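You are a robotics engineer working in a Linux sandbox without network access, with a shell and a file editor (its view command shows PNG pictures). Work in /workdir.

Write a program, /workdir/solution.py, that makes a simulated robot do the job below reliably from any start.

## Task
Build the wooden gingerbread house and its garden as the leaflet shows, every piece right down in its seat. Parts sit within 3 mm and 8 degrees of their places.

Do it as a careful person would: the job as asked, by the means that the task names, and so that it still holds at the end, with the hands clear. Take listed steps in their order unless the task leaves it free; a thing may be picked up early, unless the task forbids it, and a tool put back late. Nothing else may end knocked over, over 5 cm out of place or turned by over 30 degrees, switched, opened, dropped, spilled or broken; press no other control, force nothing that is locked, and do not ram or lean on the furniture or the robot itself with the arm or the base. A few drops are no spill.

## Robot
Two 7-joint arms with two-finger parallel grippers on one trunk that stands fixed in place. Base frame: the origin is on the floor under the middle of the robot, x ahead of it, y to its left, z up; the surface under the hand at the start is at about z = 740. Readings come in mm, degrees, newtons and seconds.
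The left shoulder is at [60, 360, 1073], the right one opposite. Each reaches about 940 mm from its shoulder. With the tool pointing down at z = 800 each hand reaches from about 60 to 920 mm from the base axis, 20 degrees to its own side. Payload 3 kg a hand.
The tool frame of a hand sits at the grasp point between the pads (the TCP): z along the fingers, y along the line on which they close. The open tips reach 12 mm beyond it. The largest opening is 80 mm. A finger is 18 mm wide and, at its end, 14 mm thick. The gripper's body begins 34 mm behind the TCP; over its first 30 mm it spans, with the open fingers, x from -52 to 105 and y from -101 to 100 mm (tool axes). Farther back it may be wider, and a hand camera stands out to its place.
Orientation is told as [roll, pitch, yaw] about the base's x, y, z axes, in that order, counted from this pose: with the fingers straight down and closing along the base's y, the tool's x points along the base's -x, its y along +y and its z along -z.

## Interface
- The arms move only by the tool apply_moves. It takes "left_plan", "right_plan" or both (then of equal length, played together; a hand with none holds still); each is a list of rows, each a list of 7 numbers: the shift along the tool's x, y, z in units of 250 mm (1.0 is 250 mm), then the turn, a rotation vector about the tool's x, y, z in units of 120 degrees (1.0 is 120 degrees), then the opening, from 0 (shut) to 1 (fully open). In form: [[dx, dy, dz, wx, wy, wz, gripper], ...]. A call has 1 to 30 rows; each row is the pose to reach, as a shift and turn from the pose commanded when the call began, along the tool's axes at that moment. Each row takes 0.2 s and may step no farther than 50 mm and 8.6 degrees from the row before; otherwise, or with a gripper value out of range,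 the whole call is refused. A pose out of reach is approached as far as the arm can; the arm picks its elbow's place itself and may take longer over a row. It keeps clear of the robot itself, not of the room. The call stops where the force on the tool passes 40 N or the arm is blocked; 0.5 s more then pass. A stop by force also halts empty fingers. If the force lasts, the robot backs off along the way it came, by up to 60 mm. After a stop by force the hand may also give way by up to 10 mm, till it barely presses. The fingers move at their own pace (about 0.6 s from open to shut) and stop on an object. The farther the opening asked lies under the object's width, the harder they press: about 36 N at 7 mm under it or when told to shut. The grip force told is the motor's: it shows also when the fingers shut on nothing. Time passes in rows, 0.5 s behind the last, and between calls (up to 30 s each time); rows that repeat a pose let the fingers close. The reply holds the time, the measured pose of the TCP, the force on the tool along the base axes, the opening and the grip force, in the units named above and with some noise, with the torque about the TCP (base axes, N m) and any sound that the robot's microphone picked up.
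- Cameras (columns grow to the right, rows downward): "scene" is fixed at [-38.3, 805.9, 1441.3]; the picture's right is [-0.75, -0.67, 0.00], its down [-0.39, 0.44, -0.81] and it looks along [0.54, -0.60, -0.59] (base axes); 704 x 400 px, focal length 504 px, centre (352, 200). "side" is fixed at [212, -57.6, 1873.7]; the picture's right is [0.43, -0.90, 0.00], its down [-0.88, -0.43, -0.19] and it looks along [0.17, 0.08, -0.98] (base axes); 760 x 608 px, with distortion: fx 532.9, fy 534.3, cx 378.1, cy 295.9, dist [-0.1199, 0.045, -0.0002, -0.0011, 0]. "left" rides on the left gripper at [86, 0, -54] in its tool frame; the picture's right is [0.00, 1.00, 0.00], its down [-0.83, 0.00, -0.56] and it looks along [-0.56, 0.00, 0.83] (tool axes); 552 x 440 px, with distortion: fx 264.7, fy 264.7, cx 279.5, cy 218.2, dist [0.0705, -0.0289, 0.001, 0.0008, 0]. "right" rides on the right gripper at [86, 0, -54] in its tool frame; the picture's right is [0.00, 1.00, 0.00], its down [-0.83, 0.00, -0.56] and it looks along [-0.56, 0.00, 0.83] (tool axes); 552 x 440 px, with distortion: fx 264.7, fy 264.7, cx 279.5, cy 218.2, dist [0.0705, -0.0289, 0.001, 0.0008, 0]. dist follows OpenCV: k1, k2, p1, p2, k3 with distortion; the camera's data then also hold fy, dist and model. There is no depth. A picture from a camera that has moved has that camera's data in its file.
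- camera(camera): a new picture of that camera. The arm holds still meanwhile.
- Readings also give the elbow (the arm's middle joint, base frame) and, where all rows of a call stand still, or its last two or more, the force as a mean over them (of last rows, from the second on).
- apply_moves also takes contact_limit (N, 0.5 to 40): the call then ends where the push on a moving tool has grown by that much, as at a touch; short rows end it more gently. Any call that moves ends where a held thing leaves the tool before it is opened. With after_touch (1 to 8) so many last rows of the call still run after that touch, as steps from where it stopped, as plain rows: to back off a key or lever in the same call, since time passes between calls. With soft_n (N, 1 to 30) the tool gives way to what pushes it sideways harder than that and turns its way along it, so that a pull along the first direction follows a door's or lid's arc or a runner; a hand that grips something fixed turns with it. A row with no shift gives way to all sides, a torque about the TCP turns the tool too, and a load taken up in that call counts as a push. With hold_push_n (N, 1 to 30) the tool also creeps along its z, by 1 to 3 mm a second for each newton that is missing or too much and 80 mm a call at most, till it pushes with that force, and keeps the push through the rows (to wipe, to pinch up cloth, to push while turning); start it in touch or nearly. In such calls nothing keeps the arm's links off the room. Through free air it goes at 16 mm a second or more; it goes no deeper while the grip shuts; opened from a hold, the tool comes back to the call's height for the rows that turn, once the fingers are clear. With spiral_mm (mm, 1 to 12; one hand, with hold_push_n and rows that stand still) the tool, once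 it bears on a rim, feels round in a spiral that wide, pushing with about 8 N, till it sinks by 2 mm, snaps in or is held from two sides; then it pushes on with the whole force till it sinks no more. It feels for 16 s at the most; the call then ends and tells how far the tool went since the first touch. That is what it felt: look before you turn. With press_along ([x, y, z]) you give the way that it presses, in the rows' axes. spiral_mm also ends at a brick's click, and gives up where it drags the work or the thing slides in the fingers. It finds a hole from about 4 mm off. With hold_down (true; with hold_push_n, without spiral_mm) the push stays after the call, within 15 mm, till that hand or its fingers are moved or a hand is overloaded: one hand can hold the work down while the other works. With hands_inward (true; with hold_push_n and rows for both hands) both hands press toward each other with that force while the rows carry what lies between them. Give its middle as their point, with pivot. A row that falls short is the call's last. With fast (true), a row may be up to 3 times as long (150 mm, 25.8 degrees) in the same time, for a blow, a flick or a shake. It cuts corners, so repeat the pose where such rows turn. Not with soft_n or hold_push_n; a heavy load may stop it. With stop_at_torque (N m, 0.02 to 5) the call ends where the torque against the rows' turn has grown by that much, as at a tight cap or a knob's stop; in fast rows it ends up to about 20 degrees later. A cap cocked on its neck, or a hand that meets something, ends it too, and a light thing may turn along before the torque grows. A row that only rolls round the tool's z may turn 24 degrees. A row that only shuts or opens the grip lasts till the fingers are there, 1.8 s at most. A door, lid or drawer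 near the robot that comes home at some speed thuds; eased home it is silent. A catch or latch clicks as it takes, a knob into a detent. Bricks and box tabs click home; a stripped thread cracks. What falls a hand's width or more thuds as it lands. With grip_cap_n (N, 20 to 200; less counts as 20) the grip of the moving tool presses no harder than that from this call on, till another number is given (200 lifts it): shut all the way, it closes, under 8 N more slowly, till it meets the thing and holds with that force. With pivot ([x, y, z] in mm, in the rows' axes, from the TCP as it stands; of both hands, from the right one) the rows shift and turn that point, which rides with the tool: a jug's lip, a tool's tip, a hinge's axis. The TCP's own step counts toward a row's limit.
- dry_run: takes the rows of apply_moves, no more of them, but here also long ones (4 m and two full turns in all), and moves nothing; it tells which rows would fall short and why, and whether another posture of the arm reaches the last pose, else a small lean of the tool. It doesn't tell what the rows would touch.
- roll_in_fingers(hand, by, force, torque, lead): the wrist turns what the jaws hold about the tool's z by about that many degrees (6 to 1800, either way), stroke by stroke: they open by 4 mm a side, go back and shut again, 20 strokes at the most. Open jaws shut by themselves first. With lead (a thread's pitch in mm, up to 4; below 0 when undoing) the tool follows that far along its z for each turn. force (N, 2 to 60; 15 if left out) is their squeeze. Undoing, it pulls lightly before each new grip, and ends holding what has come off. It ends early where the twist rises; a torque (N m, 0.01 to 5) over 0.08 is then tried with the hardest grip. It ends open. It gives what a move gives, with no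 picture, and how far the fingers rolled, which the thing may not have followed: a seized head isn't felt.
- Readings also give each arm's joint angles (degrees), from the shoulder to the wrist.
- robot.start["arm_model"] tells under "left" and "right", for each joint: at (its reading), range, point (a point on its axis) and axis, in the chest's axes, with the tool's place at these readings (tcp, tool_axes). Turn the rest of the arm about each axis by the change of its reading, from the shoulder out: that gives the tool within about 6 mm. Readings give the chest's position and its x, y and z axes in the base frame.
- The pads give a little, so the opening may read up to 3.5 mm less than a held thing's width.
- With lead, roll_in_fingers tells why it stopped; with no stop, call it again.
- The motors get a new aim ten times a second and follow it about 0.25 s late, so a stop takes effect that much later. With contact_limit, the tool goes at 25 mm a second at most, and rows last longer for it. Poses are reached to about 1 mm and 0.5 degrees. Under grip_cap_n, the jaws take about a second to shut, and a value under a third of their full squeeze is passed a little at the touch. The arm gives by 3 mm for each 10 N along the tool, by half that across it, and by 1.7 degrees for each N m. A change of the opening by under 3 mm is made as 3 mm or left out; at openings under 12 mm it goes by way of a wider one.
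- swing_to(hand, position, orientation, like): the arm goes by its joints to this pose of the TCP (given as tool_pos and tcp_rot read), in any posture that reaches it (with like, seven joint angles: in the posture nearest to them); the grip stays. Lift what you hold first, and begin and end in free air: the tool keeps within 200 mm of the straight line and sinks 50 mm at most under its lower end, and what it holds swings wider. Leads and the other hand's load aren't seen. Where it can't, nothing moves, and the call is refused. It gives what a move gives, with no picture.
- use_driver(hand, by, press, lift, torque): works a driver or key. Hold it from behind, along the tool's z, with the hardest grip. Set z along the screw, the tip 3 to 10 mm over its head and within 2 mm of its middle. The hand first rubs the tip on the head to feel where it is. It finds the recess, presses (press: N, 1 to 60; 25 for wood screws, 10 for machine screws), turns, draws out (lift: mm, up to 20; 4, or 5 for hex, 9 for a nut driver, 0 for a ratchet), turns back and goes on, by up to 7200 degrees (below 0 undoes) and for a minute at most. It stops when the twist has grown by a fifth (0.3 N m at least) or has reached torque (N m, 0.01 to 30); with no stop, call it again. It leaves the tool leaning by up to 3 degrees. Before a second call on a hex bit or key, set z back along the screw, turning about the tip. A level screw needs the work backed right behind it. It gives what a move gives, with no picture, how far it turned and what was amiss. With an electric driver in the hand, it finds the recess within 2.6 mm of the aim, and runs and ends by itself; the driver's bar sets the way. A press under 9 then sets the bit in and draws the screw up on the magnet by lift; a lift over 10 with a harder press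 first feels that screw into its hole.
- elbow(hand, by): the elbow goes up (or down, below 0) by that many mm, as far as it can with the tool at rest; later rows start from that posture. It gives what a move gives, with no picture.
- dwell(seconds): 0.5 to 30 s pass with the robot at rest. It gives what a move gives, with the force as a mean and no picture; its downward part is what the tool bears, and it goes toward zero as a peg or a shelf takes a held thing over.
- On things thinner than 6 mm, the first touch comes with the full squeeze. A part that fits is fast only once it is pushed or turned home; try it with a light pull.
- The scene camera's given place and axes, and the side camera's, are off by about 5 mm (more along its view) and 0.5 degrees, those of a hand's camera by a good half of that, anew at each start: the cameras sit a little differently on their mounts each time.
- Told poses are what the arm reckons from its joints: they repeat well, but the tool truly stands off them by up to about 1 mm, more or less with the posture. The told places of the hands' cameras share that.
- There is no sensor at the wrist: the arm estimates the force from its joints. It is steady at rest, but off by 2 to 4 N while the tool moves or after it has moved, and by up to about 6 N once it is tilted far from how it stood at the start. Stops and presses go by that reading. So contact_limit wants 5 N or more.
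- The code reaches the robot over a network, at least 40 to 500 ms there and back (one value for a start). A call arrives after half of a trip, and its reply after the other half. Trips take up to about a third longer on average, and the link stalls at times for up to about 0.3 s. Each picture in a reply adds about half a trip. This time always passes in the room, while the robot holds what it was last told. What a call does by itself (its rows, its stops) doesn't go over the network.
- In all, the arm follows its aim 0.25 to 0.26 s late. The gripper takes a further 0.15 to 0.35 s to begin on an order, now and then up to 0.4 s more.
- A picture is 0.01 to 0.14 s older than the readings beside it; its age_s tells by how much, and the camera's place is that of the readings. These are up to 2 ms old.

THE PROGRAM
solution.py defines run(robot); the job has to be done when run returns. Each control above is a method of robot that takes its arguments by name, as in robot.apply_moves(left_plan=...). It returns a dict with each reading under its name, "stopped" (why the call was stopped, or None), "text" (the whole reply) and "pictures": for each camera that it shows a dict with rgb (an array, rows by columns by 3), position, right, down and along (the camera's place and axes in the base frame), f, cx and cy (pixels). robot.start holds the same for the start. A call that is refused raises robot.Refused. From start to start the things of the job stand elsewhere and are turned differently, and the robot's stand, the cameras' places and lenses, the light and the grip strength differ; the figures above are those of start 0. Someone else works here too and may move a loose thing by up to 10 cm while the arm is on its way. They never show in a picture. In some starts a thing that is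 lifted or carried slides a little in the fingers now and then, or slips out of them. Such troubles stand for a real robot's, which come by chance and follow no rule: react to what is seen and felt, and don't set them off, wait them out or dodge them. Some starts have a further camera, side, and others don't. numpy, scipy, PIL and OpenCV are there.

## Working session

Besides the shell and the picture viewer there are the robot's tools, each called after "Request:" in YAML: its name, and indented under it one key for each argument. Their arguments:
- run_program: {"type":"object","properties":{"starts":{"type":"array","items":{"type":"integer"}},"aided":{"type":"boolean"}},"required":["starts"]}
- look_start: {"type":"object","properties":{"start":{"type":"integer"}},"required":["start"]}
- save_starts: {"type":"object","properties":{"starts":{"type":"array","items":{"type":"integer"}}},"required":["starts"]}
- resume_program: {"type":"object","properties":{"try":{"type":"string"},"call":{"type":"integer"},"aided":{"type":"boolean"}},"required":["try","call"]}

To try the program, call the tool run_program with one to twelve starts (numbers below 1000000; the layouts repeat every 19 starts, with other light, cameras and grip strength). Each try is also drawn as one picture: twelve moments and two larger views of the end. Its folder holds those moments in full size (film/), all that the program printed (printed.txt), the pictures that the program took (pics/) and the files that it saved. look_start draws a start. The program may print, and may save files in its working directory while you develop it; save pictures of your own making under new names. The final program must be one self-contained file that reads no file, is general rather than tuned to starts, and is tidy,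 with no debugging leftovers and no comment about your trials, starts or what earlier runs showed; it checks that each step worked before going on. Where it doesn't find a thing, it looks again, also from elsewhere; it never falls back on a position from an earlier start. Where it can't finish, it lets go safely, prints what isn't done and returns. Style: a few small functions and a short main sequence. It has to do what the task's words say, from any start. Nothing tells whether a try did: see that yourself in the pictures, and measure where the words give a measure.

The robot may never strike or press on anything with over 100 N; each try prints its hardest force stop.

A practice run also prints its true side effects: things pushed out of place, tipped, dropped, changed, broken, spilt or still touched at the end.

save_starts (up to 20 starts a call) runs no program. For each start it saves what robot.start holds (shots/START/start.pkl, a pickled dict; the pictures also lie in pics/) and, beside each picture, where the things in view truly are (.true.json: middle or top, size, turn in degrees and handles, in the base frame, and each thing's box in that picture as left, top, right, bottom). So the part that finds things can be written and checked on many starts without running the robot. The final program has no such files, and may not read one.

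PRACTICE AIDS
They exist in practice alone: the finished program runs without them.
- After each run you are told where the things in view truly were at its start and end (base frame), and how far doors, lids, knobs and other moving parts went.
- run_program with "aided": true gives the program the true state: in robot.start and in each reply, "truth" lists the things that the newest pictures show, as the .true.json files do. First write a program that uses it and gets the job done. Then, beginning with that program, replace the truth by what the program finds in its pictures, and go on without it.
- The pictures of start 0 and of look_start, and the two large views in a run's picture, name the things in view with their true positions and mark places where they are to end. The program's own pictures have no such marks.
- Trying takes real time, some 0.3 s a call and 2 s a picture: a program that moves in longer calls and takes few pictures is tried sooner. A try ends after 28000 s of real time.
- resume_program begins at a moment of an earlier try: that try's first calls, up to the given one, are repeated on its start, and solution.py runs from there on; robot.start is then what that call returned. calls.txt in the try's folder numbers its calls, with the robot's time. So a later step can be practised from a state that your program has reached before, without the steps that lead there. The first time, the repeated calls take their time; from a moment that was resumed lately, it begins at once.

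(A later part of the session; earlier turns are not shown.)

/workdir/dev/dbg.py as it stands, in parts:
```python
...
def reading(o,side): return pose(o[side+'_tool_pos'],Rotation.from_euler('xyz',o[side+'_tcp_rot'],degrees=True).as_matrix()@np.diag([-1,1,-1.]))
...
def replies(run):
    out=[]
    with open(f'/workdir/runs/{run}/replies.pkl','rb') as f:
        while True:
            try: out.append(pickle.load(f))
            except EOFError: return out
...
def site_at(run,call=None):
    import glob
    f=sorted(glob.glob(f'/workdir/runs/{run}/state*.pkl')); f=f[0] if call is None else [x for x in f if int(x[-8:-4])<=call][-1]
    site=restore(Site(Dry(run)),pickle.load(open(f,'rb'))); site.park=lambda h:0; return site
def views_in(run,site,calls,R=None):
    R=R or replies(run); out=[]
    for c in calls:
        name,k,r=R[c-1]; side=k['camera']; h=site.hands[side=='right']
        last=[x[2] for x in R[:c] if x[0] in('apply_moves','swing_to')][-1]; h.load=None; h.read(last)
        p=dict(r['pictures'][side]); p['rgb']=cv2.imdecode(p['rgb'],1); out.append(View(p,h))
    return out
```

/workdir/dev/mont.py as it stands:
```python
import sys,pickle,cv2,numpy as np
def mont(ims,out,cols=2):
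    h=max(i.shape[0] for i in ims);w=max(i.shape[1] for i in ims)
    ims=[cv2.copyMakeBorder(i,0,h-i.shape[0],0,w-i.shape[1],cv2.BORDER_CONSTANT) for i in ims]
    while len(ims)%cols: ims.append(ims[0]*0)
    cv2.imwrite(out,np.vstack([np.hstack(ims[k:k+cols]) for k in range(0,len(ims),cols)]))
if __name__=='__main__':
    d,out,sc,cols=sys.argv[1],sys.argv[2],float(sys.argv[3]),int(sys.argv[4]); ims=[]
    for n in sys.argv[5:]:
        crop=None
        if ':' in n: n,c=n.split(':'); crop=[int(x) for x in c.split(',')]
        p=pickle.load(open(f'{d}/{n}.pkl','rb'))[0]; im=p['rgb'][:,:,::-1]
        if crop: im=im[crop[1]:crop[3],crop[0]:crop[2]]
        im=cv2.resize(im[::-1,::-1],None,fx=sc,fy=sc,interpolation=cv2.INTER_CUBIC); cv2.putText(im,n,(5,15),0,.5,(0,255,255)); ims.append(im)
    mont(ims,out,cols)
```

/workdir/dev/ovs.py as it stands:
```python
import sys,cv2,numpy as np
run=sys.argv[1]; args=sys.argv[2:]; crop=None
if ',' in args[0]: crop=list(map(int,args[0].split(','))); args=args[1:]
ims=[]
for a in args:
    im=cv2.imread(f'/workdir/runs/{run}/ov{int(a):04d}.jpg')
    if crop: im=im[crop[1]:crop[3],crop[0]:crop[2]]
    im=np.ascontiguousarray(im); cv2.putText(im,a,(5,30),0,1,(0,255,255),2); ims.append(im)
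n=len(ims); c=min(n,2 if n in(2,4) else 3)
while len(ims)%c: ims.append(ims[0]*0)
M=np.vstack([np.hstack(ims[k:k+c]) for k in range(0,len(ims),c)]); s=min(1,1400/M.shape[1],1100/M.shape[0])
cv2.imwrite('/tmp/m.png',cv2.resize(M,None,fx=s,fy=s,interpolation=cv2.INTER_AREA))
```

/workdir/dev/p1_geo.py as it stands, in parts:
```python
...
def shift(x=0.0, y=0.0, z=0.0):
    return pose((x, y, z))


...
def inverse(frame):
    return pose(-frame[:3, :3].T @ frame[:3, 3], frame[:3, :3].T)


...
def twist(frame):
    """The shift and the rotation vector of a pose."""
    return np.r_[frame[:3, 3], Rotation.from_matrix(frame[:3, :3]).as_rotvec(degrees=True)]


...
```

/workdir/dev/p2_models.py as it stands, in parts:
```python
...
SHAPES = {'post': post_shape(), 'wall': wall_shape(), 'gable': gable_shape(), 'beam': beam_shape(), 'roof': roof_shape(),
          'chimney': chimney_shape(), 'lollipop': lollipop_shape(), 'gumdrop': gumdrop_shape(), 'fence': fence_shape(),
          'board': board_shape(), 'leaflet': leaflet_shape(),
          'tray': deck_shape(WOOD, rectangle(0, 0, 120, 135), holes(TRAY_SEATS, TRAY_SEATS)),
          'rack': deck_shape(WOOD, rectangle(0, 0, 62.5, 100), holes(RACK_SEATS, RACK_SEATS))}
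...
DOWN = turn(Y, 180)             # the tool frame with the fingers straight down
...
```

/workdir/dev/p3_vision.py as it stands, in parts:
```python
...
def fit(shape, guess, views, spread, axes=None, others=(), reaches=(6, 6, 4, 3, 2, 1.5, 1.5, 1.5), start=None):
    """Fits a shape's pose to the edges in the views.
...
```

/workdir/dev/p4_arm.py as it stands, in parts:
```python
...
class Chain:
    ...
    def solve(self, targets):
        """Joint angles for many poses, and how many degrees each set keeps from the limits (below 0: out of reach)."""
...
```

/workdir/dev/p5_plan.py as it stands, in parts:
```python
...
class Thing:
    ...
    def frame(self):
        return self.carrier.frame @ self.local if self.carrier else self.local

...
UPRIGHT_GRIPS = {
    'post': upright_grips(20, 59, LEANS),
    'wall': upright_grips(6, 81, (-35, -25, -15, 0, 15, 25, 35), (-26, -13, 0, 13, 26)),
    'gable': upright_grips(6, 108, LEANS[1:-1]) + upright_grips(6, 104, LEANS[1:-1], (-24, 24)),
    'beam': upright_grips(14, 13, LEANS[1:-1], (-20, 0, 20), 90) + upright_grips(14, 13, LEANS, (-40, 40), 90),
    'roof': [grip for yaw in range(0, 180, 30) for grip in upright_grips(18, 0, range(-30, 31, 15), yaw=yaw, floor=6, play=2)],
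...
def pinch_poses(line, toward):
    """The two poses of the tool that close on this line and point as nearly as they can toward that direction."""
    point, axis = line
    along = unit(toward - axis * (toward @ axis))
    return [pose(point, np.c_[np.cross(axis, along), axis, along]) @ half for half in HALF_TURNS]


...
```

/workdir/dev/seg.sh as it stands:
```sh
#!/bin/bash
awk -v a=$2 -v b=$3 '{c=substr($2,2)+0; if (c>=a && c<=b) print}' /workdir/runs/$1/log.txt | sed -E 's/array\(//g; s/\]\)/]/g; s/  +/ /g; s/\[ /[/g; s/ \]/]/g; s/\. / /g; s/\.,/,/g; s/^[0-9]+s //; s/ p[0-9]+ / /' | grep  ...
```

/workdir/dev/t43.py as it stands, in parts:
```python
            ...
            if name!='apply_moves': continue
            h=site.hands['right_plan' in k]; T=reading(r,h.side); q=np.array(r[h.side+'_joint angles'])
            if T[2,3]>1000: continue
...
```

```bash
cd /workdir/dev; ./seg.sh 027_start28 430 470 "follow" 220; ./seg.sh 027_start29 449 548 "follow" 220; cat dbg.py | head -60
```

```text
c431 pushed lollipop True [-0.31 -0.72 0.11 -0.01 -0.16 -0.07] 
c435 refit lollipop [0.01 -0.2 0 -0.21 0.56 -0.25] 0.84 #199
c435 left lollipop 0.84 1 [0.01 -0.2 0 -0.21 0.56 -0.25] 
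c436 LEG gumdrop right 9.4 18 0.25 [0 0 16.67 0 -40 0.] goal 
c439 refit gumdrop [-0.05 -0.02 -0.3 -0 -0.16 0.] 0.8 #201
c440 stop apply_moves right hand out of reach, approached as far as the arm can: row 3 (row 3: joint 6 at its end (1 is at the shoulder); short by 7.0 m [-0.4, 0.4, -1.0] 
c441 refit gumdrop [-0.21 0.11 -0.15 -0.04 -0.03 -0.12] 0.83 #203
c441 refit gumdrop [0.15 -0.04 -0.27 -0.11 -0.07 -0.13] 0.86 #205
c442 stop apply_moves right hand out of reach, approached as far as the arm can: row 1 (row 1: joint 6 at its end (1 is at the shoulder); short by 4.0 m [-0.4, 1.2, -0.9] 
c443 TROUBLE the fingers missed the gumdrop 
c445 LEG gumdrop right 9.6 18 0.25 [0 0 16.67 0 -40 0.] goal 
c448 refit gumdrop [0.07 -0.09 -0.33 -0.07 0.16 0.18] 0.76 #207
c450 refit gumdrop [-0.52 0.23 0.03 0.09 -0.18 0.15] 0.71 #209
c450 refit gumdrop [0.37 -0.28 -0.26 -0.29 0.03 -0.35] 0.84 #211
c454 gripped gumdrop 16.7 [0.06 -0.31 0.09 0.08 -0.02 0.31] 
c459 load gumdrop [0.31 -0.01 -0.16 0.02 -0.06 -0.02] 0.87 still 0.87 #212
c461 load gumdrop [0.28 0.02 -0.07 0.04 0.04 -0.04] 0.86 still 0.86 #214
c466 pushed gumdrop True [0.25 -0.1 -0.32 0.04 0.21 -0.2] 
c470 refit gumdrop [-0.06 -0.64 -0.1 -0.44 -0.08 -0.1] 0.8 #217
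c470 left gumdrop 0.8 1 [-0.06 -0.64 0 -0.44 -0.08 -0.1] 
c449 LEG gumdrop right 14.5 18 0.25 [0 0 13.5 0 -0 0.] hole 
c454 refit gumdrop [0.76 -0.62 -0.3 -0 0 -0.2] 0.64 #202
c456 refit gumdrop [0.36 0.06 -0.38 -0 -0 -0.01] 0.65 #203
c456 refit gumdrop [-0 -0.09 -0.6 0 -0 0.01] 0.69 #204
c460 gripped gumdrop 17.1 [-0.05 0.07 -0.3 0.09 -0.03 0.28] 
c466 load gumdrop [0.05 -0.07 0.1 -0.01 -0.04 0.] 0.75 still 0.75 #205
c467 stop apply_moves right hand out of reach, approached as far as the arm can: row 2 (row 2: joint 1, 7 at its end (1 is at the shoulder); short by 4 [0.3, 1.7, 0.4] 
c468 load gumdrop [0.11 -0.12 0 0.05 0.01 0.] 0.68 still 0.68 #207
c469 stop apply_moves right hand out of reach, approached as far as the arm can: row 2 (row 2: joint 1, 7 at its end (1 is at the shoulder); short by 6 [0.3, 0.8, -0.4] 
c470 stop apply_moves right hand out of reach, approached as far as the arm can: row 3 (row 3: joint 1, 7 at its end (1 is at the shoulder); short by 5 [0.5, 0.4, -0.1] 
c470 pushed gumdrop False [3 -0.78 36.08 -0.52 0.88 0.52] 
c471 stop apply_moves right hand out of reach, approached as far as the arm can: row 2 (row 2: joint 1, 7 at its end (1 is at the shoulder); short by 0 [0.7, -0.3, 0.4] 
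c471 felt gumdrop [3.35 -0.75 33.38 -0.52 0.88 0.52] 
c472 stop apply_moves right hand out of reach, approached as far as the arm can: row 2 (row 2: joint 1, 7 at its end (1 is at the shoulder); short by 5 [0.9, 1.0, -0.4] 
c473 stop apply_moves right hand out of reach, approached as far as the arm can: row 2 (row 2: joint 1, 7 at its end (1 is at the shoulder); short by 5 [0.4, -0.2, -0.3] 
c474 stop apply_moves right hand out of reach, approached as far as the arm can: row 1 (row 1: joint 1, 7 at its end (1 is at the shoulder); short by 7 [0.4, -0.3, -0.4] 
c475 load gumdrop [0.1 -0.1 0.02 0.04 0 0.] 0.71 still 0.71 #209
c476 stop apply_moves right hand out of reach, approached as far as the arm can: row 1 (row 1: joint 1, 7 at its end (1 is at the shoulder); short by 3 [0.4, -0.2, -0.4] 
c477 stop apply_moves right hand out of reach, approached as far as the arm can: row 3 (row 3: joint 1, 7 at its end (1 is at the shoulder); short by 5 [1.2, 0.8, -0.3] 
c477 pushed gumdrop False [5.25 -1.55 25.36 -0.96 1.95 0.94] 
c478 stop apply_moves right hand out of reach, approached as far as the arm can: row 2 (row 2: joint 1, 7 at its end (1 is at the shoulder); short by 0 [0.1, 1.1, 0.0] 
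c478 felt gumdrop [6.28 -1.82 22.57 -1.46 2.04 0.95] 
c479 stop apply_moves right hand out of reach, approached as far as the arm can: row 2 (row 2: joint 1, 7 at its end (1 is at the shoulder); short by 5 [0.1, 1.0, -0.6] 
c480 stop apply_moves right hand out of reach, approached as far as the arm can: row 2, 3, 4, 5 (row 2: joint 1, 7 at its end (1 is at the shoulder); sh [0.8, 0.3, -0.6] 
c480 spiral t: 838.6 | left_tool_pos: [400.7, 537.6, 1082.1] | left_tcp_rot: [-0.1, 0.6, 0.1] | left_ft_force: [0.6, -1.2, -0.2] | left_mean force: [0.42, -1.07, -0.31] | left_wrist_torque: [0.14, 0.14, -0.01] | left_wid
c480 felt gumdrop [6.9 -1.52 16.96 -1.36 2.44 0.96] 
c481 stop apply_moves right hand out of reach, approached as far as the arm can: row 3 (row 3: joint 1, 7 at its end (1 is at the shoulder); short by 4 [0.6, 1.4, -1.4] 
c483 stop apply_moves right hand out of reach, approached as far as the arm can: row 1 (row 1: joint 1, 7 at its end (1 is at the shoulder); short by 10 [0.2, 0.1, -1.5] 
c484 load gumdrop [0.07 -0.1 0.08 0.02 -0.01 0.] 0.67 still 0.67 #211
c485 stop apply_moves right hand out of reach, approached as far as the arm can: row 1 (row 1: joint 1, 7 at its end (1 is at the shoulder); short by 4 [0.7, 0.3, -0.4] 
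c487 stop apply_moves right hand out of reach, approached as far as the arm can: row 3 (row 3: joint 1, 7 at its end (1 is at the shoulder); short by 3 [0.5, 0.5, 0.0] 
c487 pushed gumdrop False [8 -1.41 14.12 -1.78 2.95 1.4] 
c488 stop apply_moves right hand out of reach, approached as far as the arm can: row 2 (row 2: joint 1, 7 at its end (1 is at the shoulder); short by 0 [0.5, -0.4, 2.8] 
c488 felt gumdrop [9.34 -1.27 11.32 -1.78 2.95 1.4] 
c489 stop apply_moves right hand out of reach, approached as far as the arm can: row 3 (row 3: joint 1, 7 at its end (1 is at the shoulder); short by 4 [1.2, -0.4, 5.8] 
c490 stop apply_moves right hand out of reach, approached as far as the arm can: row 5 (row 5: joint 1, 7 at its end (1 is at the shoulder); short by 0 [-0.3, -1.2, 6.6] 
c490 spiral t: 864.5 | left_tool_pos: [400.6, 537.5, 1082.2] | left_tcp_rot: [-0.1, 0.6, 0.1] | left_ft_force: [2.5, -0.7, 1.1] | left_mean force: [1.19, -0.62, 0.26] | left_wrist_torque: [0.05, 0.29, -0.03] | left_width
c490 felt gumdrop [8.14 -0.89 10.22 -1.99 3.25 1.71] 
c492 stop apply_moves right hand out of reach, approached as far as the arm can: row 1 (row 1: joint 1, 7 at its end (1 is at the shoulder); short by 9 [1.0, 0.8, -0.6] 
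c493 load gumdrop [-0.4 -0.06 -0.64 0 -0.05 0.] 0.68 still 0.68 #213
c494 stop apply_moves right hand out of reach, approached as far as the arm can: row 1 (row 1: joint 1, 7 at its end (1 is at the shoulder); short by 3 [0.8, 0.7, -1.1] 
c496 stop apply_moves right hand out of reach, approached as far as the arm can: row 3 (row 3: joint 1, 7 at its end (1 is at the shoulder); short by 4 [1.4, 0.9, 1.7] 
c496 pushed gumdrop False [7.25 -1.56 14.42 -1.54 2.62 1.88] 
c497 stop apply_moves right hand out of reach, approached as far as the arm can: row 3 (row 3: joint 1, 7 at its end (1 is at the shoulder); short by 0 [0.7, 1.1, 0.1] 
c497 felt gumdrop [7.36 -1.44 11.12 -1.95 3.21 1.9] 
c499 stop apply_moves right hand out of reach, approached as far as the arm can: row 2, 3, 4, 5 (row 2: joint 1, 7 at its end (1 is at the shoulder); sh [0.3, 1.2, 1.3] 
c499 spiral t: 885.4 | left_tool_pos: [400.7, 537.5, 1082.1] | left_tcp_rot: [-0.1, 0.6, 0.1] | left_ft_force: [2.0, -0.3, 1.6] | left_mean force: [1.99, -0.43, 1.48] | left_wrist_torque: [0.0, 0.25, -0.04] | left_width:
c499 felt gumdrop [8.74 -1.66 10.82 -1.95 3.21 1.9] 
c501 stop apply_moves right hand out of reach, approached as far as the arm can: row 2 (row 2: joint 1, 7 at its end (1 is at the shoulder); short by 6 [0.6, 0.2, -0.4] 
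c501 TROUBLE the gumdrop does not go in 
c503 LEG gumdrop right 14.1 18 0.25 [-0.36 0.06 13.17 0 0.02 0.] hole 
c505 load gumdrop [-0.37 -0.02 -0.69 -0 -0.04 -0.] 0.63 still 0.63 #215
c507 load gumdrop [-0.41 -0.09 -0.64 0.02 -0.06 0.] 0.63 still 0.63 #217
c511 pushed gumdrop True [1.19 0.31 -0.78 0.08 0.01 -0.03] 
c515 refit gumdrop [0.08 -0.1 -1.29 0.05 0.07 -0.03] 0.75 #220
c515 left gumdrop 0.75 1 [0.08 -0.1 -0 0.05 0.07 -0.03] 
c518 LEG gumdrop left 9.6 18 0.25 [0 0 16.67 0 -40 0.] goal 
c522 refit gumdrop [-0.45 0.08 -0.42 -0.21 -0.21 0.07] 0.76 #222
c524 refit gumdrop [-0.26 -0 -0.07 0.08 -0.2 -0.24] 0.79 #224
c524 refit gumdrop [-0.05 -0 -0.12 -0.13 0.05 0.09] 0.81 #226
c528 gripped gumdrop 16.7 [-0.48 0.25 0.01 0.13 0.15 0.25] 
c533 load gumdrop [0.35 -0.18 0.05 0.12 -0.03 -0.1] 0.81 still 0.81 #227
c535 load gumdrop [0.33 -0.16 0.21 0.1 0.03 -0.09] 0.7 still 0.7 #229
c540 pushed gumdrop True [-0.4 0.2 -0.3 -0.02 0.01 0.16] 
c544 refit gumdrop [-0.29 0.14 0.1 0.32 -0.06 0.15] 0.72 #232
c544 left gumdrop 0.72 1 [-0.29 0.14 0.1 0.32 -0.06 0.15] 
c548 LEG gumdrop right 3.8 18 0.25 [0 0 15.96 0 -20 0.] goal 
import pickle,json,sys,time,os
def note(*a,**k):
    if VERBOSE: print(*a)
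VERBOSE=False; OFFSET=0
def dump_state(s): pass
for f in ('p1_geo','p2_models','p3_vision','p4_arm','p5_plan','p6_site','p7_task'):
    if os.path.exists(f'/workdir/dev/{f}.py'): exec(compile(open(f'/workdir/dev/{f}.py').read(),f'/workdir/dev/{f}.py','exec'))
from mont import mont
np.set_printoptions(precision=2,suppress=True,linewidth=170)
def load(run,n): return pickle.load(open(f'/workdir/runs/{run}/{n}.pkl','rb'))
def truth(i): return json.load(open(f'/workdir/shots/{i%19}/pics/000_scene.true.json'))['things']
def overlay(view,items,sc=3,crop=True,others=(),fingers=True,pad=25):
    im=cv2.resize(view.image[:,:,::-1].astype(np.uint8),None,fx=sc,fy=sc,interpolation=cv2.INTER_CUBIC); allp=[]
    for shape,T in items:
        idx=visible_edges(shape,T,view,others)
        if not len(idx): continue
        px=view.project(apply(inverse(view.camera)@T,shape.edges[idx])); allp.append(px)
        _,_,_,off,st=match_edges(shape,T,view,idx,1.5)
        for p,o,s in zip(px,off,st):
            cv2.circle(im,(int((p[0]+.5)*sc*8-4),int((p[1]+.5)*sc*8-4)),9 if sc>1.5 else 4,(0,255,0) if abs(o)<1 and s>.4 else (255,0,255),-1,cv2.LINE_AA,3)
    if crop and allp:
        a=np.concatenate(allp); lo=(np.maximum(a.min(0)-pad,0)*sc).astype(int); hi=((a.max(0)+pad)*sc).astype(int); im=im[lo[1]:hi[1],lo[0]:hi[0]]
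    return np.ascontiguousarray(im[::-1,::-1])
def fitin(im,w,h):
    s=min(w/im.shape[1],h/im.shape[0],1); return cv2.resize(im,None,fx=s,fy=s,interpolation=cv2.INTER_AREA)
def reading(o,side): return pose(o[side+'_tool_pos'],Rotation.from_euler('xyz',o[side+'_tcp_rot'],degrees=True).as_matrix()@np.diag([-1,1,-1.]))
def tpose(t,z): return shift(t['centre'][0],t['centre'][1],z)@turn(Z,t['yaw'])
def true_decks(i):
    t=truth(i); B=tpose(t[0],758)
    c=np.mean([x['centre'] for x in t[1:5]],0); d=np.subtract(t[4]['centre'],t[1]['centre']); Tr=shift(c[0],c[1],758)@turn(Z,np.degrees(np.arctan2(d[1],d[0])))@shift(y=-35)
    c=np.mean([x['centre'] for x in t[5:9]],0); d=np.subtract(t[8]['centre'],t[5]['centre']); Rk=shift(c[0],c[1],758)@turn(Z,np.degrees(np.arctan2(d[1],d[0]))-90)
    return B,Tr,Rk

class H:
    def __init__(s,mount=MOUNT,width=80): s.mount=mount; s.width=width; s.tint=np.array([-.165,.205]); s.offset=pose()
def survey_views(i):
    hs={'left':H(),'right':H()}; vs={'left':[],'right':[]}
    for s,p,o in load(f'005_start{i}','survey'): vs[s].append(View(p,hs[s]))
    return hs,vs
def replies(run):
    out=[]
    with open(f'/workdir/runs/{run}/replies.pkl','rb') as f:
        while True:
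            try: out.append(pickle.load(f))
            except EOFError: return out
def show_calls(run,a,b):
    for n,(name,k,r) in enumerate(replies(run),1):
        if a<=n<=b:
            s=[x[:-5] for x in k if x.endswith('_plan')] or [k.get('camera',k.get('hand','left'))]; s=s[0]
            rows=k.get(s+'_plan',[])
            print(n,name,s,len(rows),{x:y for x,y in k.items() if not x.endswith('_plan')},'t',r.get('t'),r.get(s+'_tool_pos'),r.get(s+'_tcp_rot'),'F',r.get(s+'_ft_force'),'w',r.get(s+'_width'),r.get(s+'_grip_force'),(r.get('stopped') or '')[:70])

_d=open('/workdir/dev/d_debug.py').read(); exec(_d[_d.index('def _all'):_d.index('def load_state')])
class Dry:
    def __init__(s,run): s.start=pickle.load(open(f'/workdir/runs/{run}/start.pkl','rb'))
    def dry_run(s,**k): return {'text':''}
    Refused=KeyError
def site_at(run,call=None):
    import glob
    f=sorted(glob.glob(f'/workdir/runs/{run}/state*.pkl')); f=f[0] if call is None else [x for x in f if int(x[-8:-4])<=call][-1]
```

```bash
cd /workdir/dev; cat > t63.py <<'E'
from dbg import *
for run,a,b in (('027_start28',434,452),('027_start29',448,470),('027_start29',500,512)):
    site=site_at(run,a); print(run, site.hands[1].chain.limits.T)
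    for n,(name,k,r) in enumerate(replies(run),1):
        if a<=n<=b:
            if 'right_joint angles' in r:
                T=reading(r,'right'); j,m=site.hands[1].chain.solve(T[None])
                print(n,name,len(k.get('right_plan',[])),r['right_tool_pos'],r['right_tcp_rot'],np.array(r['right_joint angles']).round(),'mine',j[0].round(),m.round(), [l[:200] for l in r['text'].split('\n') if 'short' in l][:1])
            else: print(n,name,r['text'][:200].replace('\n',' | '))
E
OMP_NUM_THREADS=1 python t63.py
```

```text
027_start28 [[-164.  -99. -164.   30. -164.  -33. -209.]
 [ 164.   99.  164.  174.  164.  179.  119.]]
434 apply_moves 3 [561.3, -34.9, 884.4] [0.1, -10.3, 88.0] [ 13.  23.  19. 121.   3.  32. -60.] mine [ 28.  21.   4. 121.  14.  33. -68.] [53.] []
435 camera taken
436 dry_run every row is in reach
437 apply_moves 16 [506.9, -113.8, 854.1] [-0.4, -39.7, 49.4] [-38.  47.  70. 149.  37. -33. -79.] mine [  73.   19.  -40.  138.  126.   24. -132.] [36.] []
438 apply_moves 1 [506.9, -113.7, 854.0] [0.2, -39.9, 49.0] [-39.  48.  70. 149.  37. -33. -79.] mine [  72.   19.  -40.  139.  126.   24. -132.] [35.] []
439 camera taken
440 apply_moves 3 [507.8, -112.6, 817.4] [0.2, -39.9, 49.0] [-22.  40.  45. 150.   3. -32. -44.] mine [  67.   25.  -35.  137.  131.   27. -137.] [33.] ['right hand out of reach, approached as far as the arm can: row 3 (row 3: joint 6 at its end (1 is at the shoulder); short by 7.0 mm and 0.0 degrees)']
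441 camera taken
442 apply_moves 5 [507.9, -112.7, 815.1] [0.2, -39.9, 49.1] [-22.  40.  45. 150.   3. -33. -45.] mine [  67.   25.  -35.  137.  132.   28. -137.] [32.] ['right hand out of reach, approached as far as the arm can: row 1 (row 1: joint 6 at its end (1 is at the shoulder); short by 4.0 mm and 0.0 degrees)']
443 apply_moves 9 [507.4, -113.2, 896.0] [0.1, -39.9, 49.1] [-36.  25.  59. 154.  -0. -22. -35.] mine [  19.   10.   14.  138.  121.   10. -136.] [36.] []
444 apply_moves 6 [507.4, -113.1, 945.4] [0.2, -39.8, 49.1] [-56.  20.  79. 155.  -6. -14. -27.] mine [  35.    2.   -0.  142.  103.   10. -114.] [32.] []
445 dry_run every row is in reach
446 apply_moves 21 [508.1, -112.6, 853.9] [0.4, -40.4, -21.6] [-81. -36. 112. 142. -54.   3. 118.] mine [106.  44. -65. 147.   1.  -2.  74.] [27.] []
447 apply_moves 1 [507.9, -114.4, 853.9] [0.4, -40.5, -21.5] [-80. -36. 112. 142. -54.   3. 117.] mine [106.  44. -65. 147.   0.  -2.  75.] [27.] []
448 camera taken
449 apply_moves 3 [507.8, -115.5, 810.0] [-0.2, -40.1, -20.8] [-82. -47. 117. 143. -37.  -5. 108.] mine [ 99.  48. -60. 145. -16.  -6.  91.] [27.] []
450 camera taken
451 apply_moves 4 [507.8, -114.5, 788.6] [-0.2, -40.1, -20.8] [-84. -51. 120. 141. -35.  -7. 110.] mine [ 97.  51. -57. 143. -13.  -8.  90.] [25.] []
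452 apply_moves 2 [508.1, -114.3, 777.8] [-0.7, -40.5, -21.0] [-84. -53. 121. 140. -34.  -7. 111.] mine [ 97.  53. -55. 142. -11.  -8.  91.] [25.] []
027_start29 [[-164.  -99. -164.   30. -164.  -33. -209.]
 [ 164.   99.  164.  174.  164.  179.  119.]]
448 swing_to 0 [400.5, -540.8, 1080.1] [-0.5, -0.1, 0.0] [-27. -29.  -0. 147.  -1.  62. -27.] mine [-28. -29.  -0. 147.  -0.  62. -28.] [27.] []
449 dry_run every row is in reach
450 apply_moves 22 [420.0, -481.5, 986.8] [-0.1, 0.2, 90.0] [  -7.  -23.  -12.  156.   -7.   47. -104.] mine [ -19.  -23.   -0.  156.   -0.   47. -108.] [18.] []
451 apply_moves 22 [387.4, -404.1, 879.2] [0.0, -0.2, -175.0] [  14.  -15.  -26.  168.  -15.   26. -182.] mine [  -2.  -14.   -7.  169.   -4.   25. -190.] [5.] []
452 apply_moves 6 [375.0, -389.1, 844.8] [-0.1, 0.3, -153.5] [  21.   -8.  -31.  171.  -14.   17. -202.] mine [  14.   -8.  -23.  171.  -10.   16. -205.] [3.] []
453 apply_moves 1 [375.4, -390.4, 845.0] [-0.1, 0.3, -153.6] [  21.   -8.  -31.  171.  -14.   17. -203.] mine [  14.   -8.  -23.  171.  -10.   16. -205.] [3.] []
454 camera taken
455 apply_moves 3 [374.5, -388.5, 800.8] [0.0, 0.2, -153.6] [ 110.  -10. -129.  166.  -49.   10. -177.] mine [ 108.  -11. -127.  166.  -51.   11. -175.] [8.] []
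456 camera taken
457 apply_moves 4 [373.8, -388.5, 778.7] [0.1, 0.2, -153.6] [ 118.  -18. -141.  162.  -69.   12. -161.] mine [ 111.  -20. -134.  161.  -73.   15. -159.] [13.] []
458 apply_moves 2 [373.8, -388.6, 768.7] [0.1, -0.3, -154.0] [ 117.  -21. -141.  160.  -76.   14. -155.] mine [ 119.  -21. -141.  160.  -75.   14. -156.] [14.] []
459 apply_moves 3 [373.8, -388.7, 764.5] [0.1, -0.3, -154.1] [ 118.  -22. -142.  159.  -78.   14. -154.] mine [ -11.   15.   -3.  166.  -33.   -1. -187.] [8.] []
460 apply_moves 2 [373.9, -388.5, 764.8] [-0.2, 0.0, -154.0] [ 118.  -22. -142.  159.  -78.   14. -154.] mine [ 117.  -23. -141.  159.  -78.   14. -154.] [15.] []
461 apply_moves 2 [373.8, -388.5, 770.2] [-0.2, 0.0, -154.1] [ 116.  -21. -140.  160.  -75.   14. -156.] mine [ 112.  -23. -136.  160.  -77.   16. -155.] [14.] []
462 apply_moves 5 [373.5, -389.5, 815.4] [-0.2, 0.0, -154.0] [  89.   -6. -103.  169.  -29.   11. -191.] mine [  -0.    0.   -5.  170.    0.    9. -209.] [-1.] []
463 apply_moves 22 [424.7, -332.2, 823.3] [-1.6, 4.4, 118.5] [ 130.   -7. -133.  162.  -38.   13.  -84.] mine [  3.   4.  -1. 163. -19.  10. -98.] [11.] []
464 apply_moves 22 [438.4, -238.0, 831.8] [-4.7, -2.0, 27.1] [ 140.  -10. -128.  156.  -40.   19.   23.] mine [ 18.   6.  -2. 158. -17.  15.   6.] [16.] []
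465 apply_moves 22 [407.5, -125.9, 838.4] [0.0, -0.3, -59.6] [ 152.  -14. -124.  151.  -31.   24.  116.] mine [ 34.   7.  -0. 153.  -1.  20.  94.] [21.] []
466 camera taken
467 apply_moves 3 [407.6, -126.7, 813.8] [0.0, 0.2, -59.9] [ 164.  -17. -137.  150.  -35.   20.  119.] mine [ 34.  11.   0. 152.   1.  16.  93.] [22.] ['right hand out of reach, approached as far as the arm can: row 2 (row 2: joint 1, 7 at its end (1 is at the shoulder); short by 4.0 mm and 0.0 degrees)']
468 camera taken
469 apply_moves 5 [408.1, -127.7, 811.1] [-0.5, 0.3, -59.9] [ 164.  -18. -137.  150.  -36.   21.  119.] mine [ 34.  12.   0. 152.   1.  17.  93.] [22.] ['right hand out of reach, approached as far as the arm can: row 2 (row 2: joint 1, 7 at its end (1 is at the shoulder); short by 6.0 mm and 0.0 degrees)']
470 apply_moves 9 [408.6, -128.5, 807.3] [-0.5, 0.7, -59.3] [ 164.  -19. -138.  150.  -36.   20.  119.] mine [ 33.  13.   0. 152.   2.  16.  91.] [22.] ['right hand out of reach, approached as far as the arm can: row 3 (row 3: joint 1, 7 at its end (1 is at the shoulder); short by 5.0 mm and 0.0 degrees)']
027_start29 [[-164.  -99. -164.   30. -164.  -33. -209.]
 [ 164.   99.  164.  174.  164.  179.  119.]]
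500 apply_moves 2 [410.7, -132.9, 784.8] [-1.9, 3.2, -58.1] [ 163.  -25. -140.  148.  -40.   20.  118.] mine [ 31.  17.   3. 150.  10.  15.  82.] [24.] []
501 apply_moves 2 [407.7, -127.6, 807.0] [-0.5, 0.8, -59.0] [ 162.  -20. -136.  150.  -38.   21.  119.] mine [ 33.  13.   1. 152.   3.  16.  90.] [22.] ['right hand out of reach, approached as far as the arm can: row 2 (row 2: joint 1, 7 at its end (1 is at the shoulder); short by 6.0 mm and 2.0 degrees)']
502 apply_moves 5 [408.3, -128.1, 856.4] [-0.5, 0.9, -59.0] [ 148.   -9. -118.  152.  -16.   25.  104.] mine [ 33.   4.   0. 153.   2.  24.  91.] [21.] []
503 dry_run every row is in reach
504 apply_moves 16 [407.2, -125.8, 837.8] [0.2, -0.1, -40.1] [ 149.  -16. -121.  151.  -34.   24.   98.] mine [ 34.   7.  -0. 153.  -0.  20.  74.] [21.] []
505 camera taken
506 apply_moves 3 [406.9, -124.7, 794.6] [0.0, 0.0, -39.9] [ 159.  -24. -134.  148.  -51.   22.  110.] mine [ 34.  15.  -0. 151.   0.  13.  74.] [23.] []
507 camera taken
508 apply_moves 1 [406.9, -123.8, 790.7] [0.0, 0.0, -39.9] [ 159.  -26. -134.  147.  -53.   23.  112.] mine [ 34.  16.  -0. 151.   0.  13.  74.] [23.] []
509 apply_moves 2 [407.3, -124.5, 785.5] [0.0, 0.0, -39.9] [ 158.  -28. -134.  146.  -56.   24.  114.] mine [ 34.  17.  -0. 151.   0.  12.  74.] [23.] []
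510 apply_moves 6 [407.8, -125.0, 776.5] [0.0, 0.0, -39.9] [ 157.  -31. -134.  145.  -62.   25.  118.] mine [ 34.  19.  -0. 151.   0.  11.  74.] [23.] []
511 apply_moves 11 [408.0, -125.1, 769.9] [0.0, 0.0, -39.9] [ 158.  -32. -135.  145.  -63.   24.  119.] mine [ 34.  20.  -0. 150.   0.  10.  74.] [24.] []
512 apply_moves 2 [406.9, -124.9, 770.1] [0.0, 0.0, -39.9] [ 158.  -32. -135.  145.  -63.   24.  119.] mine [ 34.  20.  -0. 150.   0.  10.  74.] [24.] []
```

```bash
cd /workdir/dev; python ovs.py 027_start27 300,100,800,600 185 187 189 195 201 205 219 223
```

```text
(no output)
```

View /tmp/m.png

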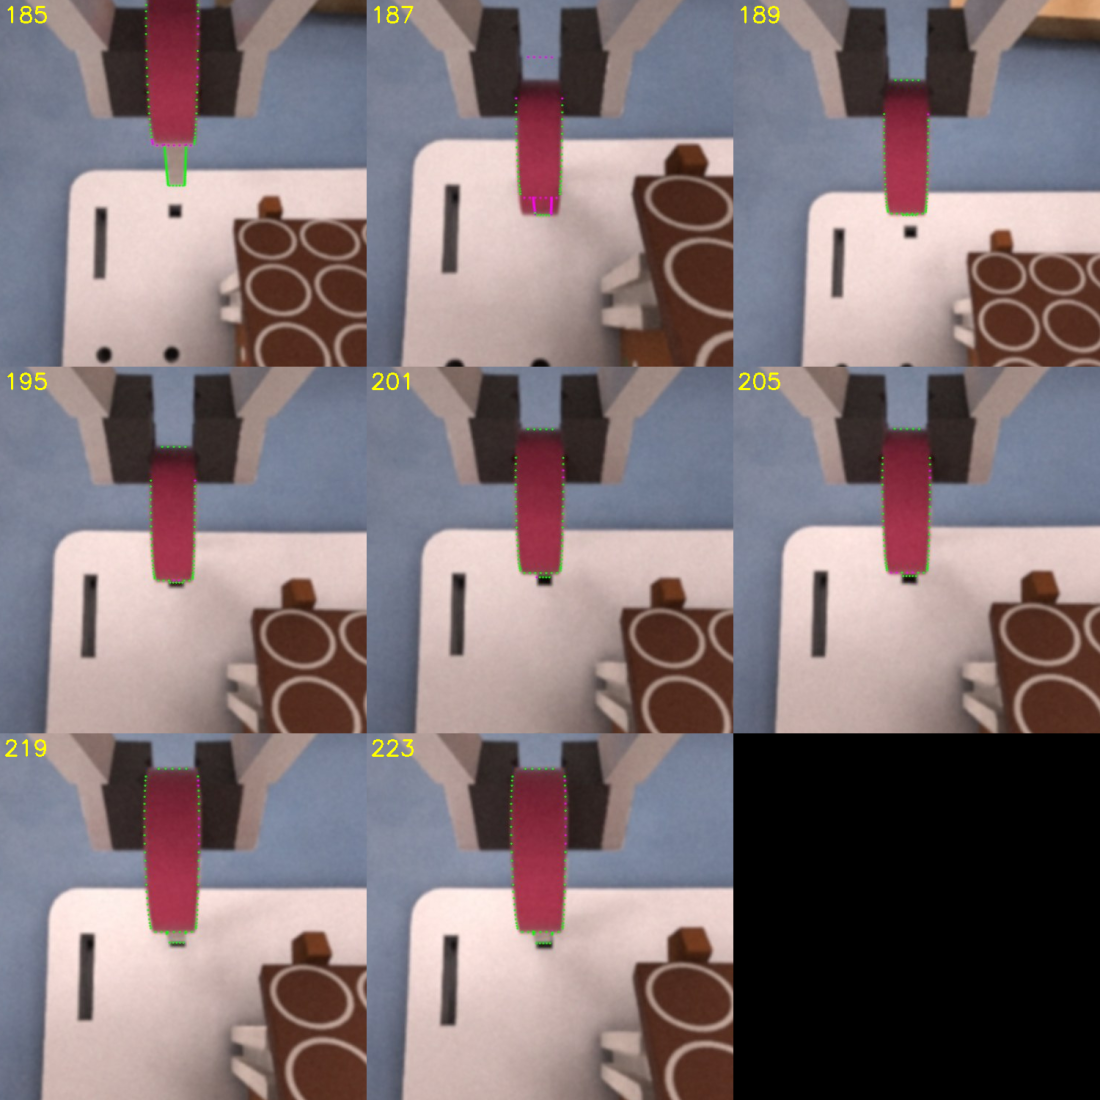

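```bash
cd /workdir/dev; sed -n 60,100p dbg.py; cat t56.py | head -40
```

```text
    f=sorted(glob.glob(f'/workdir/runs/{run}/state*.pkl')); f=f[0] if call is None else [x for x in f if int(x[-8:-4])<=call][-1]
    site=restore(Site(Dry(run)),pickle.load(open(f,'rb'))); site.park=lambda h:0; return site
def views_in(run,site,calls,R=None):
    R=R or replies(run); out=[]
    for c in calls:
        name,k,r=R[c-1]; side=k['camera']; h=site.hands[side=='right']
        last=[x[2] for x in R[:c] if x[0] in('apply_moves','swing_to')][-1]; h.load=None; h.read(last)
        p=dict(r['pictures'][side]); p['rgb']=cv2.imdecode(p['rgb'],1); out.append(View(p,h))
    return out
from dbg import *
import glob,re
for d in sorted(glob.glob('/workdir/runs/01[2-9]_start*'))+sorted(glob.glob('/workdir/runs/02*_start*')):
    run=os.path.basename(d)
    if not os.path.exists(d+'/log.txt'): continue
    L=open(d+'/log.txt').read().split('\n'); R=None; n=sum(' gripped ' in l for l in L); out=[]
    for i,l in enumerate(L):
        if 'slipped out' in l:
            R=R or replies(run); c=int(l.split()[1][1:]); g=[x for x in L[:i] if ' gripped ' in x]
            if not g: continue
            g=g[-1]; cg=int(g.split()[1][1:])
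            side=[x[:-5] for x in R[c-1][1] if x.endswith('_plan')]
            if not side: continue
            a,b=(np.array(R[k-1][2][side[0]+'_tool_pos']) for k in (cg,c))
            s=[x for x in L[i:] if ' search ' in x][:2]
            m=s and re.search(r'array\(\[(.*?)\]\), (-?[\d.]+)',s[-1])
            out.append(f"{l.split()[5]} up{b[2]-a[2]:.0f} far{np.linalg.norm((b-a)[:2]):.0f}"+(f" ->z{m[1].split(',')[2].strip()} u{m[2]}" if m else ''))
    print(run,n,out)
```

```bash
cd /workdir/dev; cat > t64.py <<'E'
from dbg import *
run='027_start27'; R=replies(run); site=site_at(run,374); hand=site.hands[1]
v0,v1,v2=views_in(run,site,[387,389,392],R)
sh=SHAPES['lollipop']; grip=[g for g in UPRIGHT_GRIPS['lollipop'] if abs(twist(g.frame@DOWN)[4]-25)<1][0]
hold=inverse(grip.frame)
for v in (v0,v1,v2):
    before=v.tool@hold; axes=pinch_poses((v.tool[:3,3],v.tool[:3,1]),-Z)[0]
    for depth in (0,13,16,19,20.5,22,25):
        f,s=fit(sh,shift(*depth*axes[:3,2])@before,[v],[.3,.15,2,.25,.39,.25],axes,[],(2,2,1.5,1.5))
        print(depth,twist(inverse(v.tool)@f@inverse(hold)),round(s,2))
    print()
E
OMP_NUM_THREADS=1 python t64.py; grep -h "MOVED" ../runs/01[3-9]_*/log.txt ../runs/02*/log.txt | grep -E "load" | awk '{$1="";$2="";$3="";print}' | awk '{gsub(/\[ */,"[");print}' | head -120
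```

```text
0 [-0.23  0.06  0.35  0.02  0.05  0.  ] 0.81
13 [-5.66 -0.   11.97 -0.01 -0.04 -0.01] 0.44
16 [-6.97 -0.01 14.84 -0.   -0.05 -0.01] 0.43
19 [-7.84 -0.01 16.4  -0.   -0.08 -0.  ] 0.41
20.5 [-8.71 -0.01 18.5  -0.   -0.05 -0.01] 0.34
22 [-9.3  -0.01 19.72 -0.   -0.06 -0.02] 0.31
25 [-10.46  -0.01  22.15  -0.01  -0.04  -0.02] 0.23

0 [-0.18  0.02  0.41 -0.05  0.01  0.01] 0.19
13 [-5.34 -0.11 11.82  0.1   0.03 -0.04] 0.17
16 [-6.55 -0.12 14.44  0.09  0.01 -0.05] 0.16
19 [-7.78 -0.13 17.17  0.09  0.02 -0.05] 0.16
20.5 [-8.47 -0.12 18.67  0.09  0.02 -0.04] 0.16
22 [-9.   -0.1  19.87  0.06  0.03 -0.04] 0.15
25 [-10.36  -0.06  22.8    0.04   0.01  -0.02] 0.13

0 [-0.07  0.03  0.16 -0.03  0.01  0.03] 0.18
13 [-5.57 -0.1  11.92  0.07  0.02 -0.05] 0.15
16 [-6.76 -0.12 14.45  0.08  0.03 -0.06] 0.15
19 [-7.98 -0.14 17.01  0.09  0.02 -0.06] 0.15
20.5 [-8.73 -0.13 18.61  0.08  0.02 -0.05] 0.15
22 [-9.32 -0.11 19.83  0.07  0.02 -0.04] 0.15
25 [-10.62  -0.07  22.54   0.05  -0.01  -0.02] 0.13

   load roof [1.37 -0.11 6.77 0.06 0.08 0.09] 0.85 MOVED #144
   load gumdrop [5.56 -0.1 -4.36 0.05 -7.43 0.26] 0.81 MOVED #200
   load gumdrop [-0.27 -0.04 0.05 0.04 -3.47 -0.01] 0.8 MOVED #204
   load gumdrop [1.03 0.02 -0.04 0.09 -3.62 0.02] 0.82 MOVED #22
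   load chimney [1.52 -0.06 -1.53 -1.45 -0.77 -3.84] 0.78 MOVED #172
   load post [-0.08 0.02 10.01 0.21 0.21 0. ] 0.84 MOVED 0.68 #64
   load roof [-0.15 0.12 1.06 0. 1.22 2.23] 0.85 MOVED 0.61 #169
   load gumdrop [-3.46 -0.15 6.7 0.2 5.94 0.57] 0.67 MOVED 0.19 #237
   load gumdrop [-3.32 -0.07 2.72 0.02 0.09 0.02] 0.69 MOVED 0.53 #257
   load gumdrop [2.37 -0. -2.01 -0.7 -1.35 -0.28] 0.76 MOVED 0.68 #279
   load gumdrop [-1.2 0.05 2.4 0.03 0.02 -0.01] 0.6 MOVED 0.36 #325
   load fence [-1.21 0.03 3.04 -0.04 -0.03 0. ] 0.76 MOVED 0.45 #287
   load roof [0.12 0.21 0.85 -0.83 0.02 -3.94] 0.8 MOVED 0.36 #139
   load lollipop [2.83 0.04 6.4 -0.07 -0.1 0.04] 0.64 MOVED 0.54 #182
   load fence [-1.25 -0. 3.78 0.03 0.07 -0.01] 0.71 MOVED 0.47 #315
   load chimney [-2.56 0.05 3.48 -0.22 1.15 -0.13] 0.63 MOVED 0.52 #159
   load post [0.03 -0.01 12.58 0.2 0.14 0.01] 0.88 MOVED 0.63 #32
   load post [0.07 0.09 18.82 -0.15 -0.12 0.13] 0.78 MOVED 0.68 #48
   load roof [0.09 0.17 1.06 -1.26 0.02 -4.34] 0.77 MOVED 0.35 #325
   load wall [10.39 0.21 -3.18 -0.25 0. -0.46] 0.57 MOVED 0.52 #112
   load wall [9.83 0.15 4.4 0.08 -0.01 -0.25] 0.59 MOVED 0.57 #114
   load gable [-6.21 -0.51 -2.31 -0.43 15.62 -7.88] 0.7 MOVED 0.23 #166
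   load post [-7.96 0.06 -14.73 0.25 -0.04 -0.07] 0.63 MOVED 0.5 #202
   load post [-1.71 0.02 -3.72 0.06 -0.08 0. ] 0.85 MOVED 0.77 #204
   load post [0.15 -0.07 -3.13 -0.4 18.38 0.21] 0.75 MOVED 0.54 #222
   load post [-1.26 -0.11 -16.11 -0.04 -0.02 -0.02] 0.67 MOVED 0.48 #244
   load post [-0.87 0.01 -4.54 0.13 -0.03 -0.01] 0.75 MOVED 0.69 #246
   load post [1.08 -0.04 -12.57 -0.16 -0.04 0. ] 0.5 MOVED 0.45 #262
   load post [-1.74 -0.08 -10.89 -0.18 -0.12 -0.04] 0.76 MOVED 0.66 #264
   load gable [-4.21 -0.19 -1.07 -1.06 7.72 -5.53] 0.72 MOVED 0.27 #147
   load gable [3.09 -0.39 -1.63 0.49 -14.28 1.75] 0.74 MOVED 0.23 #22
   load gable [1.09 -0.13 -0.57 0.44 -5.72 0.38] 0.75 MOVED 0.27 #23
   load gable [-2.16 -0.06 0.7 0.9 4.77 -0.57] 0.63 MOVED 0.46 #33
   load wall [-1.68 -0.01 -1.92 -0.01 3.94 -0.03] 0.75 MOVED 0.48 #16
   load wall [-1.65 -0.02 -1.64 -0.19 2.48 -0.12] 0.8 MOVED 0.52 #19
   load wall [-5.03 -0. 2.6 1.43 -6.75 0.22] 0.78 MOVED 0.26 #25
   load wall [-5.03 -0.03 7.28 0.03 0.03 -0.03] 0.86 MOVED 0.45 #59
   load gable [1.99 -0.37 0.63 0.09 0.24 0.17] 0.76 MOVED 0.27 #143
   load lollipop [0.02 -0.05 1.43 -0.16 -0.23 0.02] 0.85 MOVED 0.84 #198
   load gumdrop [-1.98 -0.06 1.51 0.01 0.02 0.01] 0.7 MOVED 0.51 #212
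   load gumdrop [0.9 -0.1 -1.16 0.2 -3.01 -0.08] 0.64 MOVED 0.6 #360
   load post [-0.03 0.01 10.02 -0.06 0.06 0.05] 0.77 MOVED 0.61 #47
   load roof [0.16 -0.09 1.55 1.02 0.27 3.55] 0.8 MOVED 0.36 #148
   load gumdrop [-3.51 -0.02 2.51 0.01 -0.84 1.88] 0.6 MOVED 0.58 #239
   load gable [0.05 -0.09 9.23 -0.1 0.01 0.05] 0.86 MOVED 0.51 #95
   load lollipop [4.84 0.12 13.65 -0.03 0.03 0.08] 0.39 MOVED 0.27 #187
   load lollipop [2.43 -0.01 4.91 -0.13 -3.43 0.1 ] 0.73 MOVED 0.52 #189
   load lollipop [2.26 -0.1 -5.77 0.06 -0.07 -0.09] 0.77 MOVED 0.58 #201
   load lollipop [1.33 0.02 -2.72 -0. -0.09 0. ] 0.76 MOVED 0.72 #209
   load lollipop [3.54 0.05 -5.87 0.22 1.08 -0.14] 0.69 MOVED 0.53 #219
```

```bash
cd /workdir/dev; for f in ../runs/01[2-9]_*/log.txt ../runs/02*/log.txt; do awk -v f=$(basename $(dirname $f)) '/ LEG /{leg=$0} / gripped /{fresh=1} / load .*MOVED/{ if (fresh) {print f, leg; print "      ", $0}; fresh=0 } / pushed /{fresh=0}' $f; done | sed -E 's/ +/ /g' | grep -A1 -E " 0.25 " | grep -v "^--" | cut -c1-150
```

```text
016_start14 865s c417 p96 LEG gumdrop right 15.3 18 0.25 [ 0. 0. 16. 0. 55. 0.] goal 
 894s c430 p99 load gumdrop [ 5.56 -0.1 -4.36 0.05 -7.43 0.26] 0.81 MOVED #200
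016_start17 902s c438 p101 LEG gumdrop right 14.2 18 0.25 [ 0. 0. 13.5 0. -0. 0. ] hole 
 950s c452 p104 load gumdrop [-0.27 -0.04 0.05 0.04 -3.47 -0.01] 0.8 MOVED #204
016_start3 126s c47 p20 LEG gumdrop right 0.0 18 0.25 [ 0. 0. 13.5 0. -0. 0. ] hole 
 147s c63 p24 load gumdrop [ 1.03 0.02 -0.04 0.09 -3.62 0.02] 0.82 MOVED #22
017_start14 293s c123 p38 LEG post right 0.0 20 0.25 [ 0. 0. 59. 0. -0. 0.] goal 
 328s c137 p41 load post [-0.08 0.02 10.01 0.21 0.21 0. ] 0.84 MOVED 0.68 #64
017_start14 1018s c501 p122 LEG gumdrop right 12.2 18 0.25 [ 0. 0. 16. 0. 55. 0.] goal 
 1062s c518 p126 load gumdrop [-3.46 -0.15 6.7 0.2 5.94 0.57] 0.67 MOVED 0.19 #237
017_start14 1140s c556 p136 LEG gumdrop right 12.9 18 0.25 [ 0. 0. 16. 0. 55. 0.] goal 
 1170s c571 p140 load gumdrop [-3.32 -0.07 2.72 0.02 0.09 0.02] 0.69 MOVED 0.53 #257
017_start14 1600s c748 p187 LEG gumdrop right 1.0 18 0.25 [ -0.4 0.2 16.6 27.82 -4.91 157.8 ] goal 
 1609s c752 p189 load gumdrop [-1.2 0.05 2.4 0.03 0.02 -0.01] 0.6 MOVED 0.36 #325
017_start16 1094s c643 p146 LEG fence right 4.4 56 0.25 [ 0. 0. 29. -16.48 16.48 88.9 ] goal 
 1122s c658 p149 load fence [-1.21 0.03 3.04 -0.04 -0.03 0. ] 0.76 MOVED 0.45 #287
017_start18 698s c396 p96 LEG lollipop left 1.8 10 0.25 [ 0. 0. 67. 0. -25. 0.] goal 
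 720s c410 p99 load lollipop [ 2.83 0.04 6.4 -0.07 -0.1 0.04] 0.64 MOVED 0.54 #182
018_start20 1316s c750 p181 LEG fence right 11.8 56 0.25 [ 0. 0. 29. -16.48 16.48 88.9 ] goal 
 1341s c764 p184 load fence [-1.25 -0. 3.78 0.03 0.07 -0.01] 0.71 MOVED 0.47 #315
018_start23 542s c331 p79 LEG chimney right 0.0 24 0.25 [ 0. 0. 30. 0. -0. 0.] goal 
 559s c344 p82 load chimney [-2.56 0.05 3.48 -0.22 1.15 -0.13] 0.63 MOVED 0.52 #159
019_start6 169s c75 p27 LEG post right 0.0 20 0.25 [ 0. 0. 59. 0. -0. 0.] goal 
 221s c89 p30 load post [ 0.03 -0.01 12.58 0.2 0.14 0.01] 0.88 MOVED 0.63 #32
019_start6 244s c107 p34 LEG post right 0.0 20 0.25 [ 0. 0. 59. 0. -0. 0.] goal 
 272s c122 p37 load post [ 0.07 0.09 18.82 -0.15 -0.12 0.13] 0.78 MOVED 0.68 #48
019_start7 1072s c544 p155 LEG post left 0.7 20 0.25 [ 0.59 0. 58.85 0. -25.08 -0. ] goal 
 1077s c547 p156 load post [ -7.96 0.06 -14.73 0.25 -0.04 -0.07] 0.63 MOVED 0.5 #202
019_start7 1370s c670 p173 LEG post right 1.1 20 0.25 [ 0. 0. 59. 0. -10. 0.] goal 
 1390s c684 p176 load post [ -1.26 -0.11 -16.11 -0.04 -0.02 -0.02] 0.67 MOVED 0.48 #244
019_start7 1414s c701 p180 LEG post right 1.1 20 0.25 [ 0. 0. 59. 0. -10. 0.] goal 
 1437s c717 p184 load post [ 1.08 -0.04 -12.57 -0.16 -0.04 0. ] 0.5 MOVED 0.45 #262
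023_start9 597s c122 p37 LEG wall left 5.5 6 0.25 [26. 0. 81. 0. 35. 0.] goal 
 624s c135 p40 load wall [-5.03 -0.03 7.28 0.03 0.03 -0.03] 0.86 MOVED 0.45 #59
026_start22 783s c425 p101 LEG lollipop right 0.2 10 0.25 [ 0. 0. 67. 0. -10. 0.] goal 
 810s c439 p104 load lollipop [ 0.02 -0.05 1.43 -0.16 -0.23 0.02] 0.85 MOVED 0.84 #198
026_start24 784s c475 p106 LEG gumdrop left 12.6 18 0.25 [ 0. 0. 16. 0. 55. 0.] goal 
 808s c491 p110 load gumdrop [-1.98 -0.06 1.51 0.01 0.02 0.01] 0.7 MOVED 0.51 #212
026_start24 1294s c704 p168 LEG gumdrop left 2.2 18 0.25 [ 0. 0. 15.96 0. -20. 0. ] goal 
 1332s c722 p172 load gumdrop [ 0.9 -0.1 -1.16 0.2 -3.01 -0.08] 0.64 MOVED 0.6 #360
026_start26 222s c98 p29 LEG post right 0.0 20 0.25 [ 0. 0. 59. 0. -0. 0.] goal 
 252s c113 p32 load post [-0.03 0.01 10.02 -0.06 0.06 0.05] 0.77 MOVED 0.61 #47
027_start27 371s c199 p52 LEG gable left 0.0 6 0.25 [ 0. 0. 108. 0. -0. 0.] goal 
 393s c212 p55 load gable [ 0.05 -0.09 9.23 -0.1 0.01 0.05] 0.86 MOVED 0.51 #95
027_start27 679s c374 p96 LEG lollipop right 1.4 10 0.25 [ 0. 0. 67. 0. 25. 0.] goal 
 706s c389 p100 load lollipop [ 4.84 0.12 13.65 -0.03 0.03 0.08] 0.39 MOVED 0.27 #187
```

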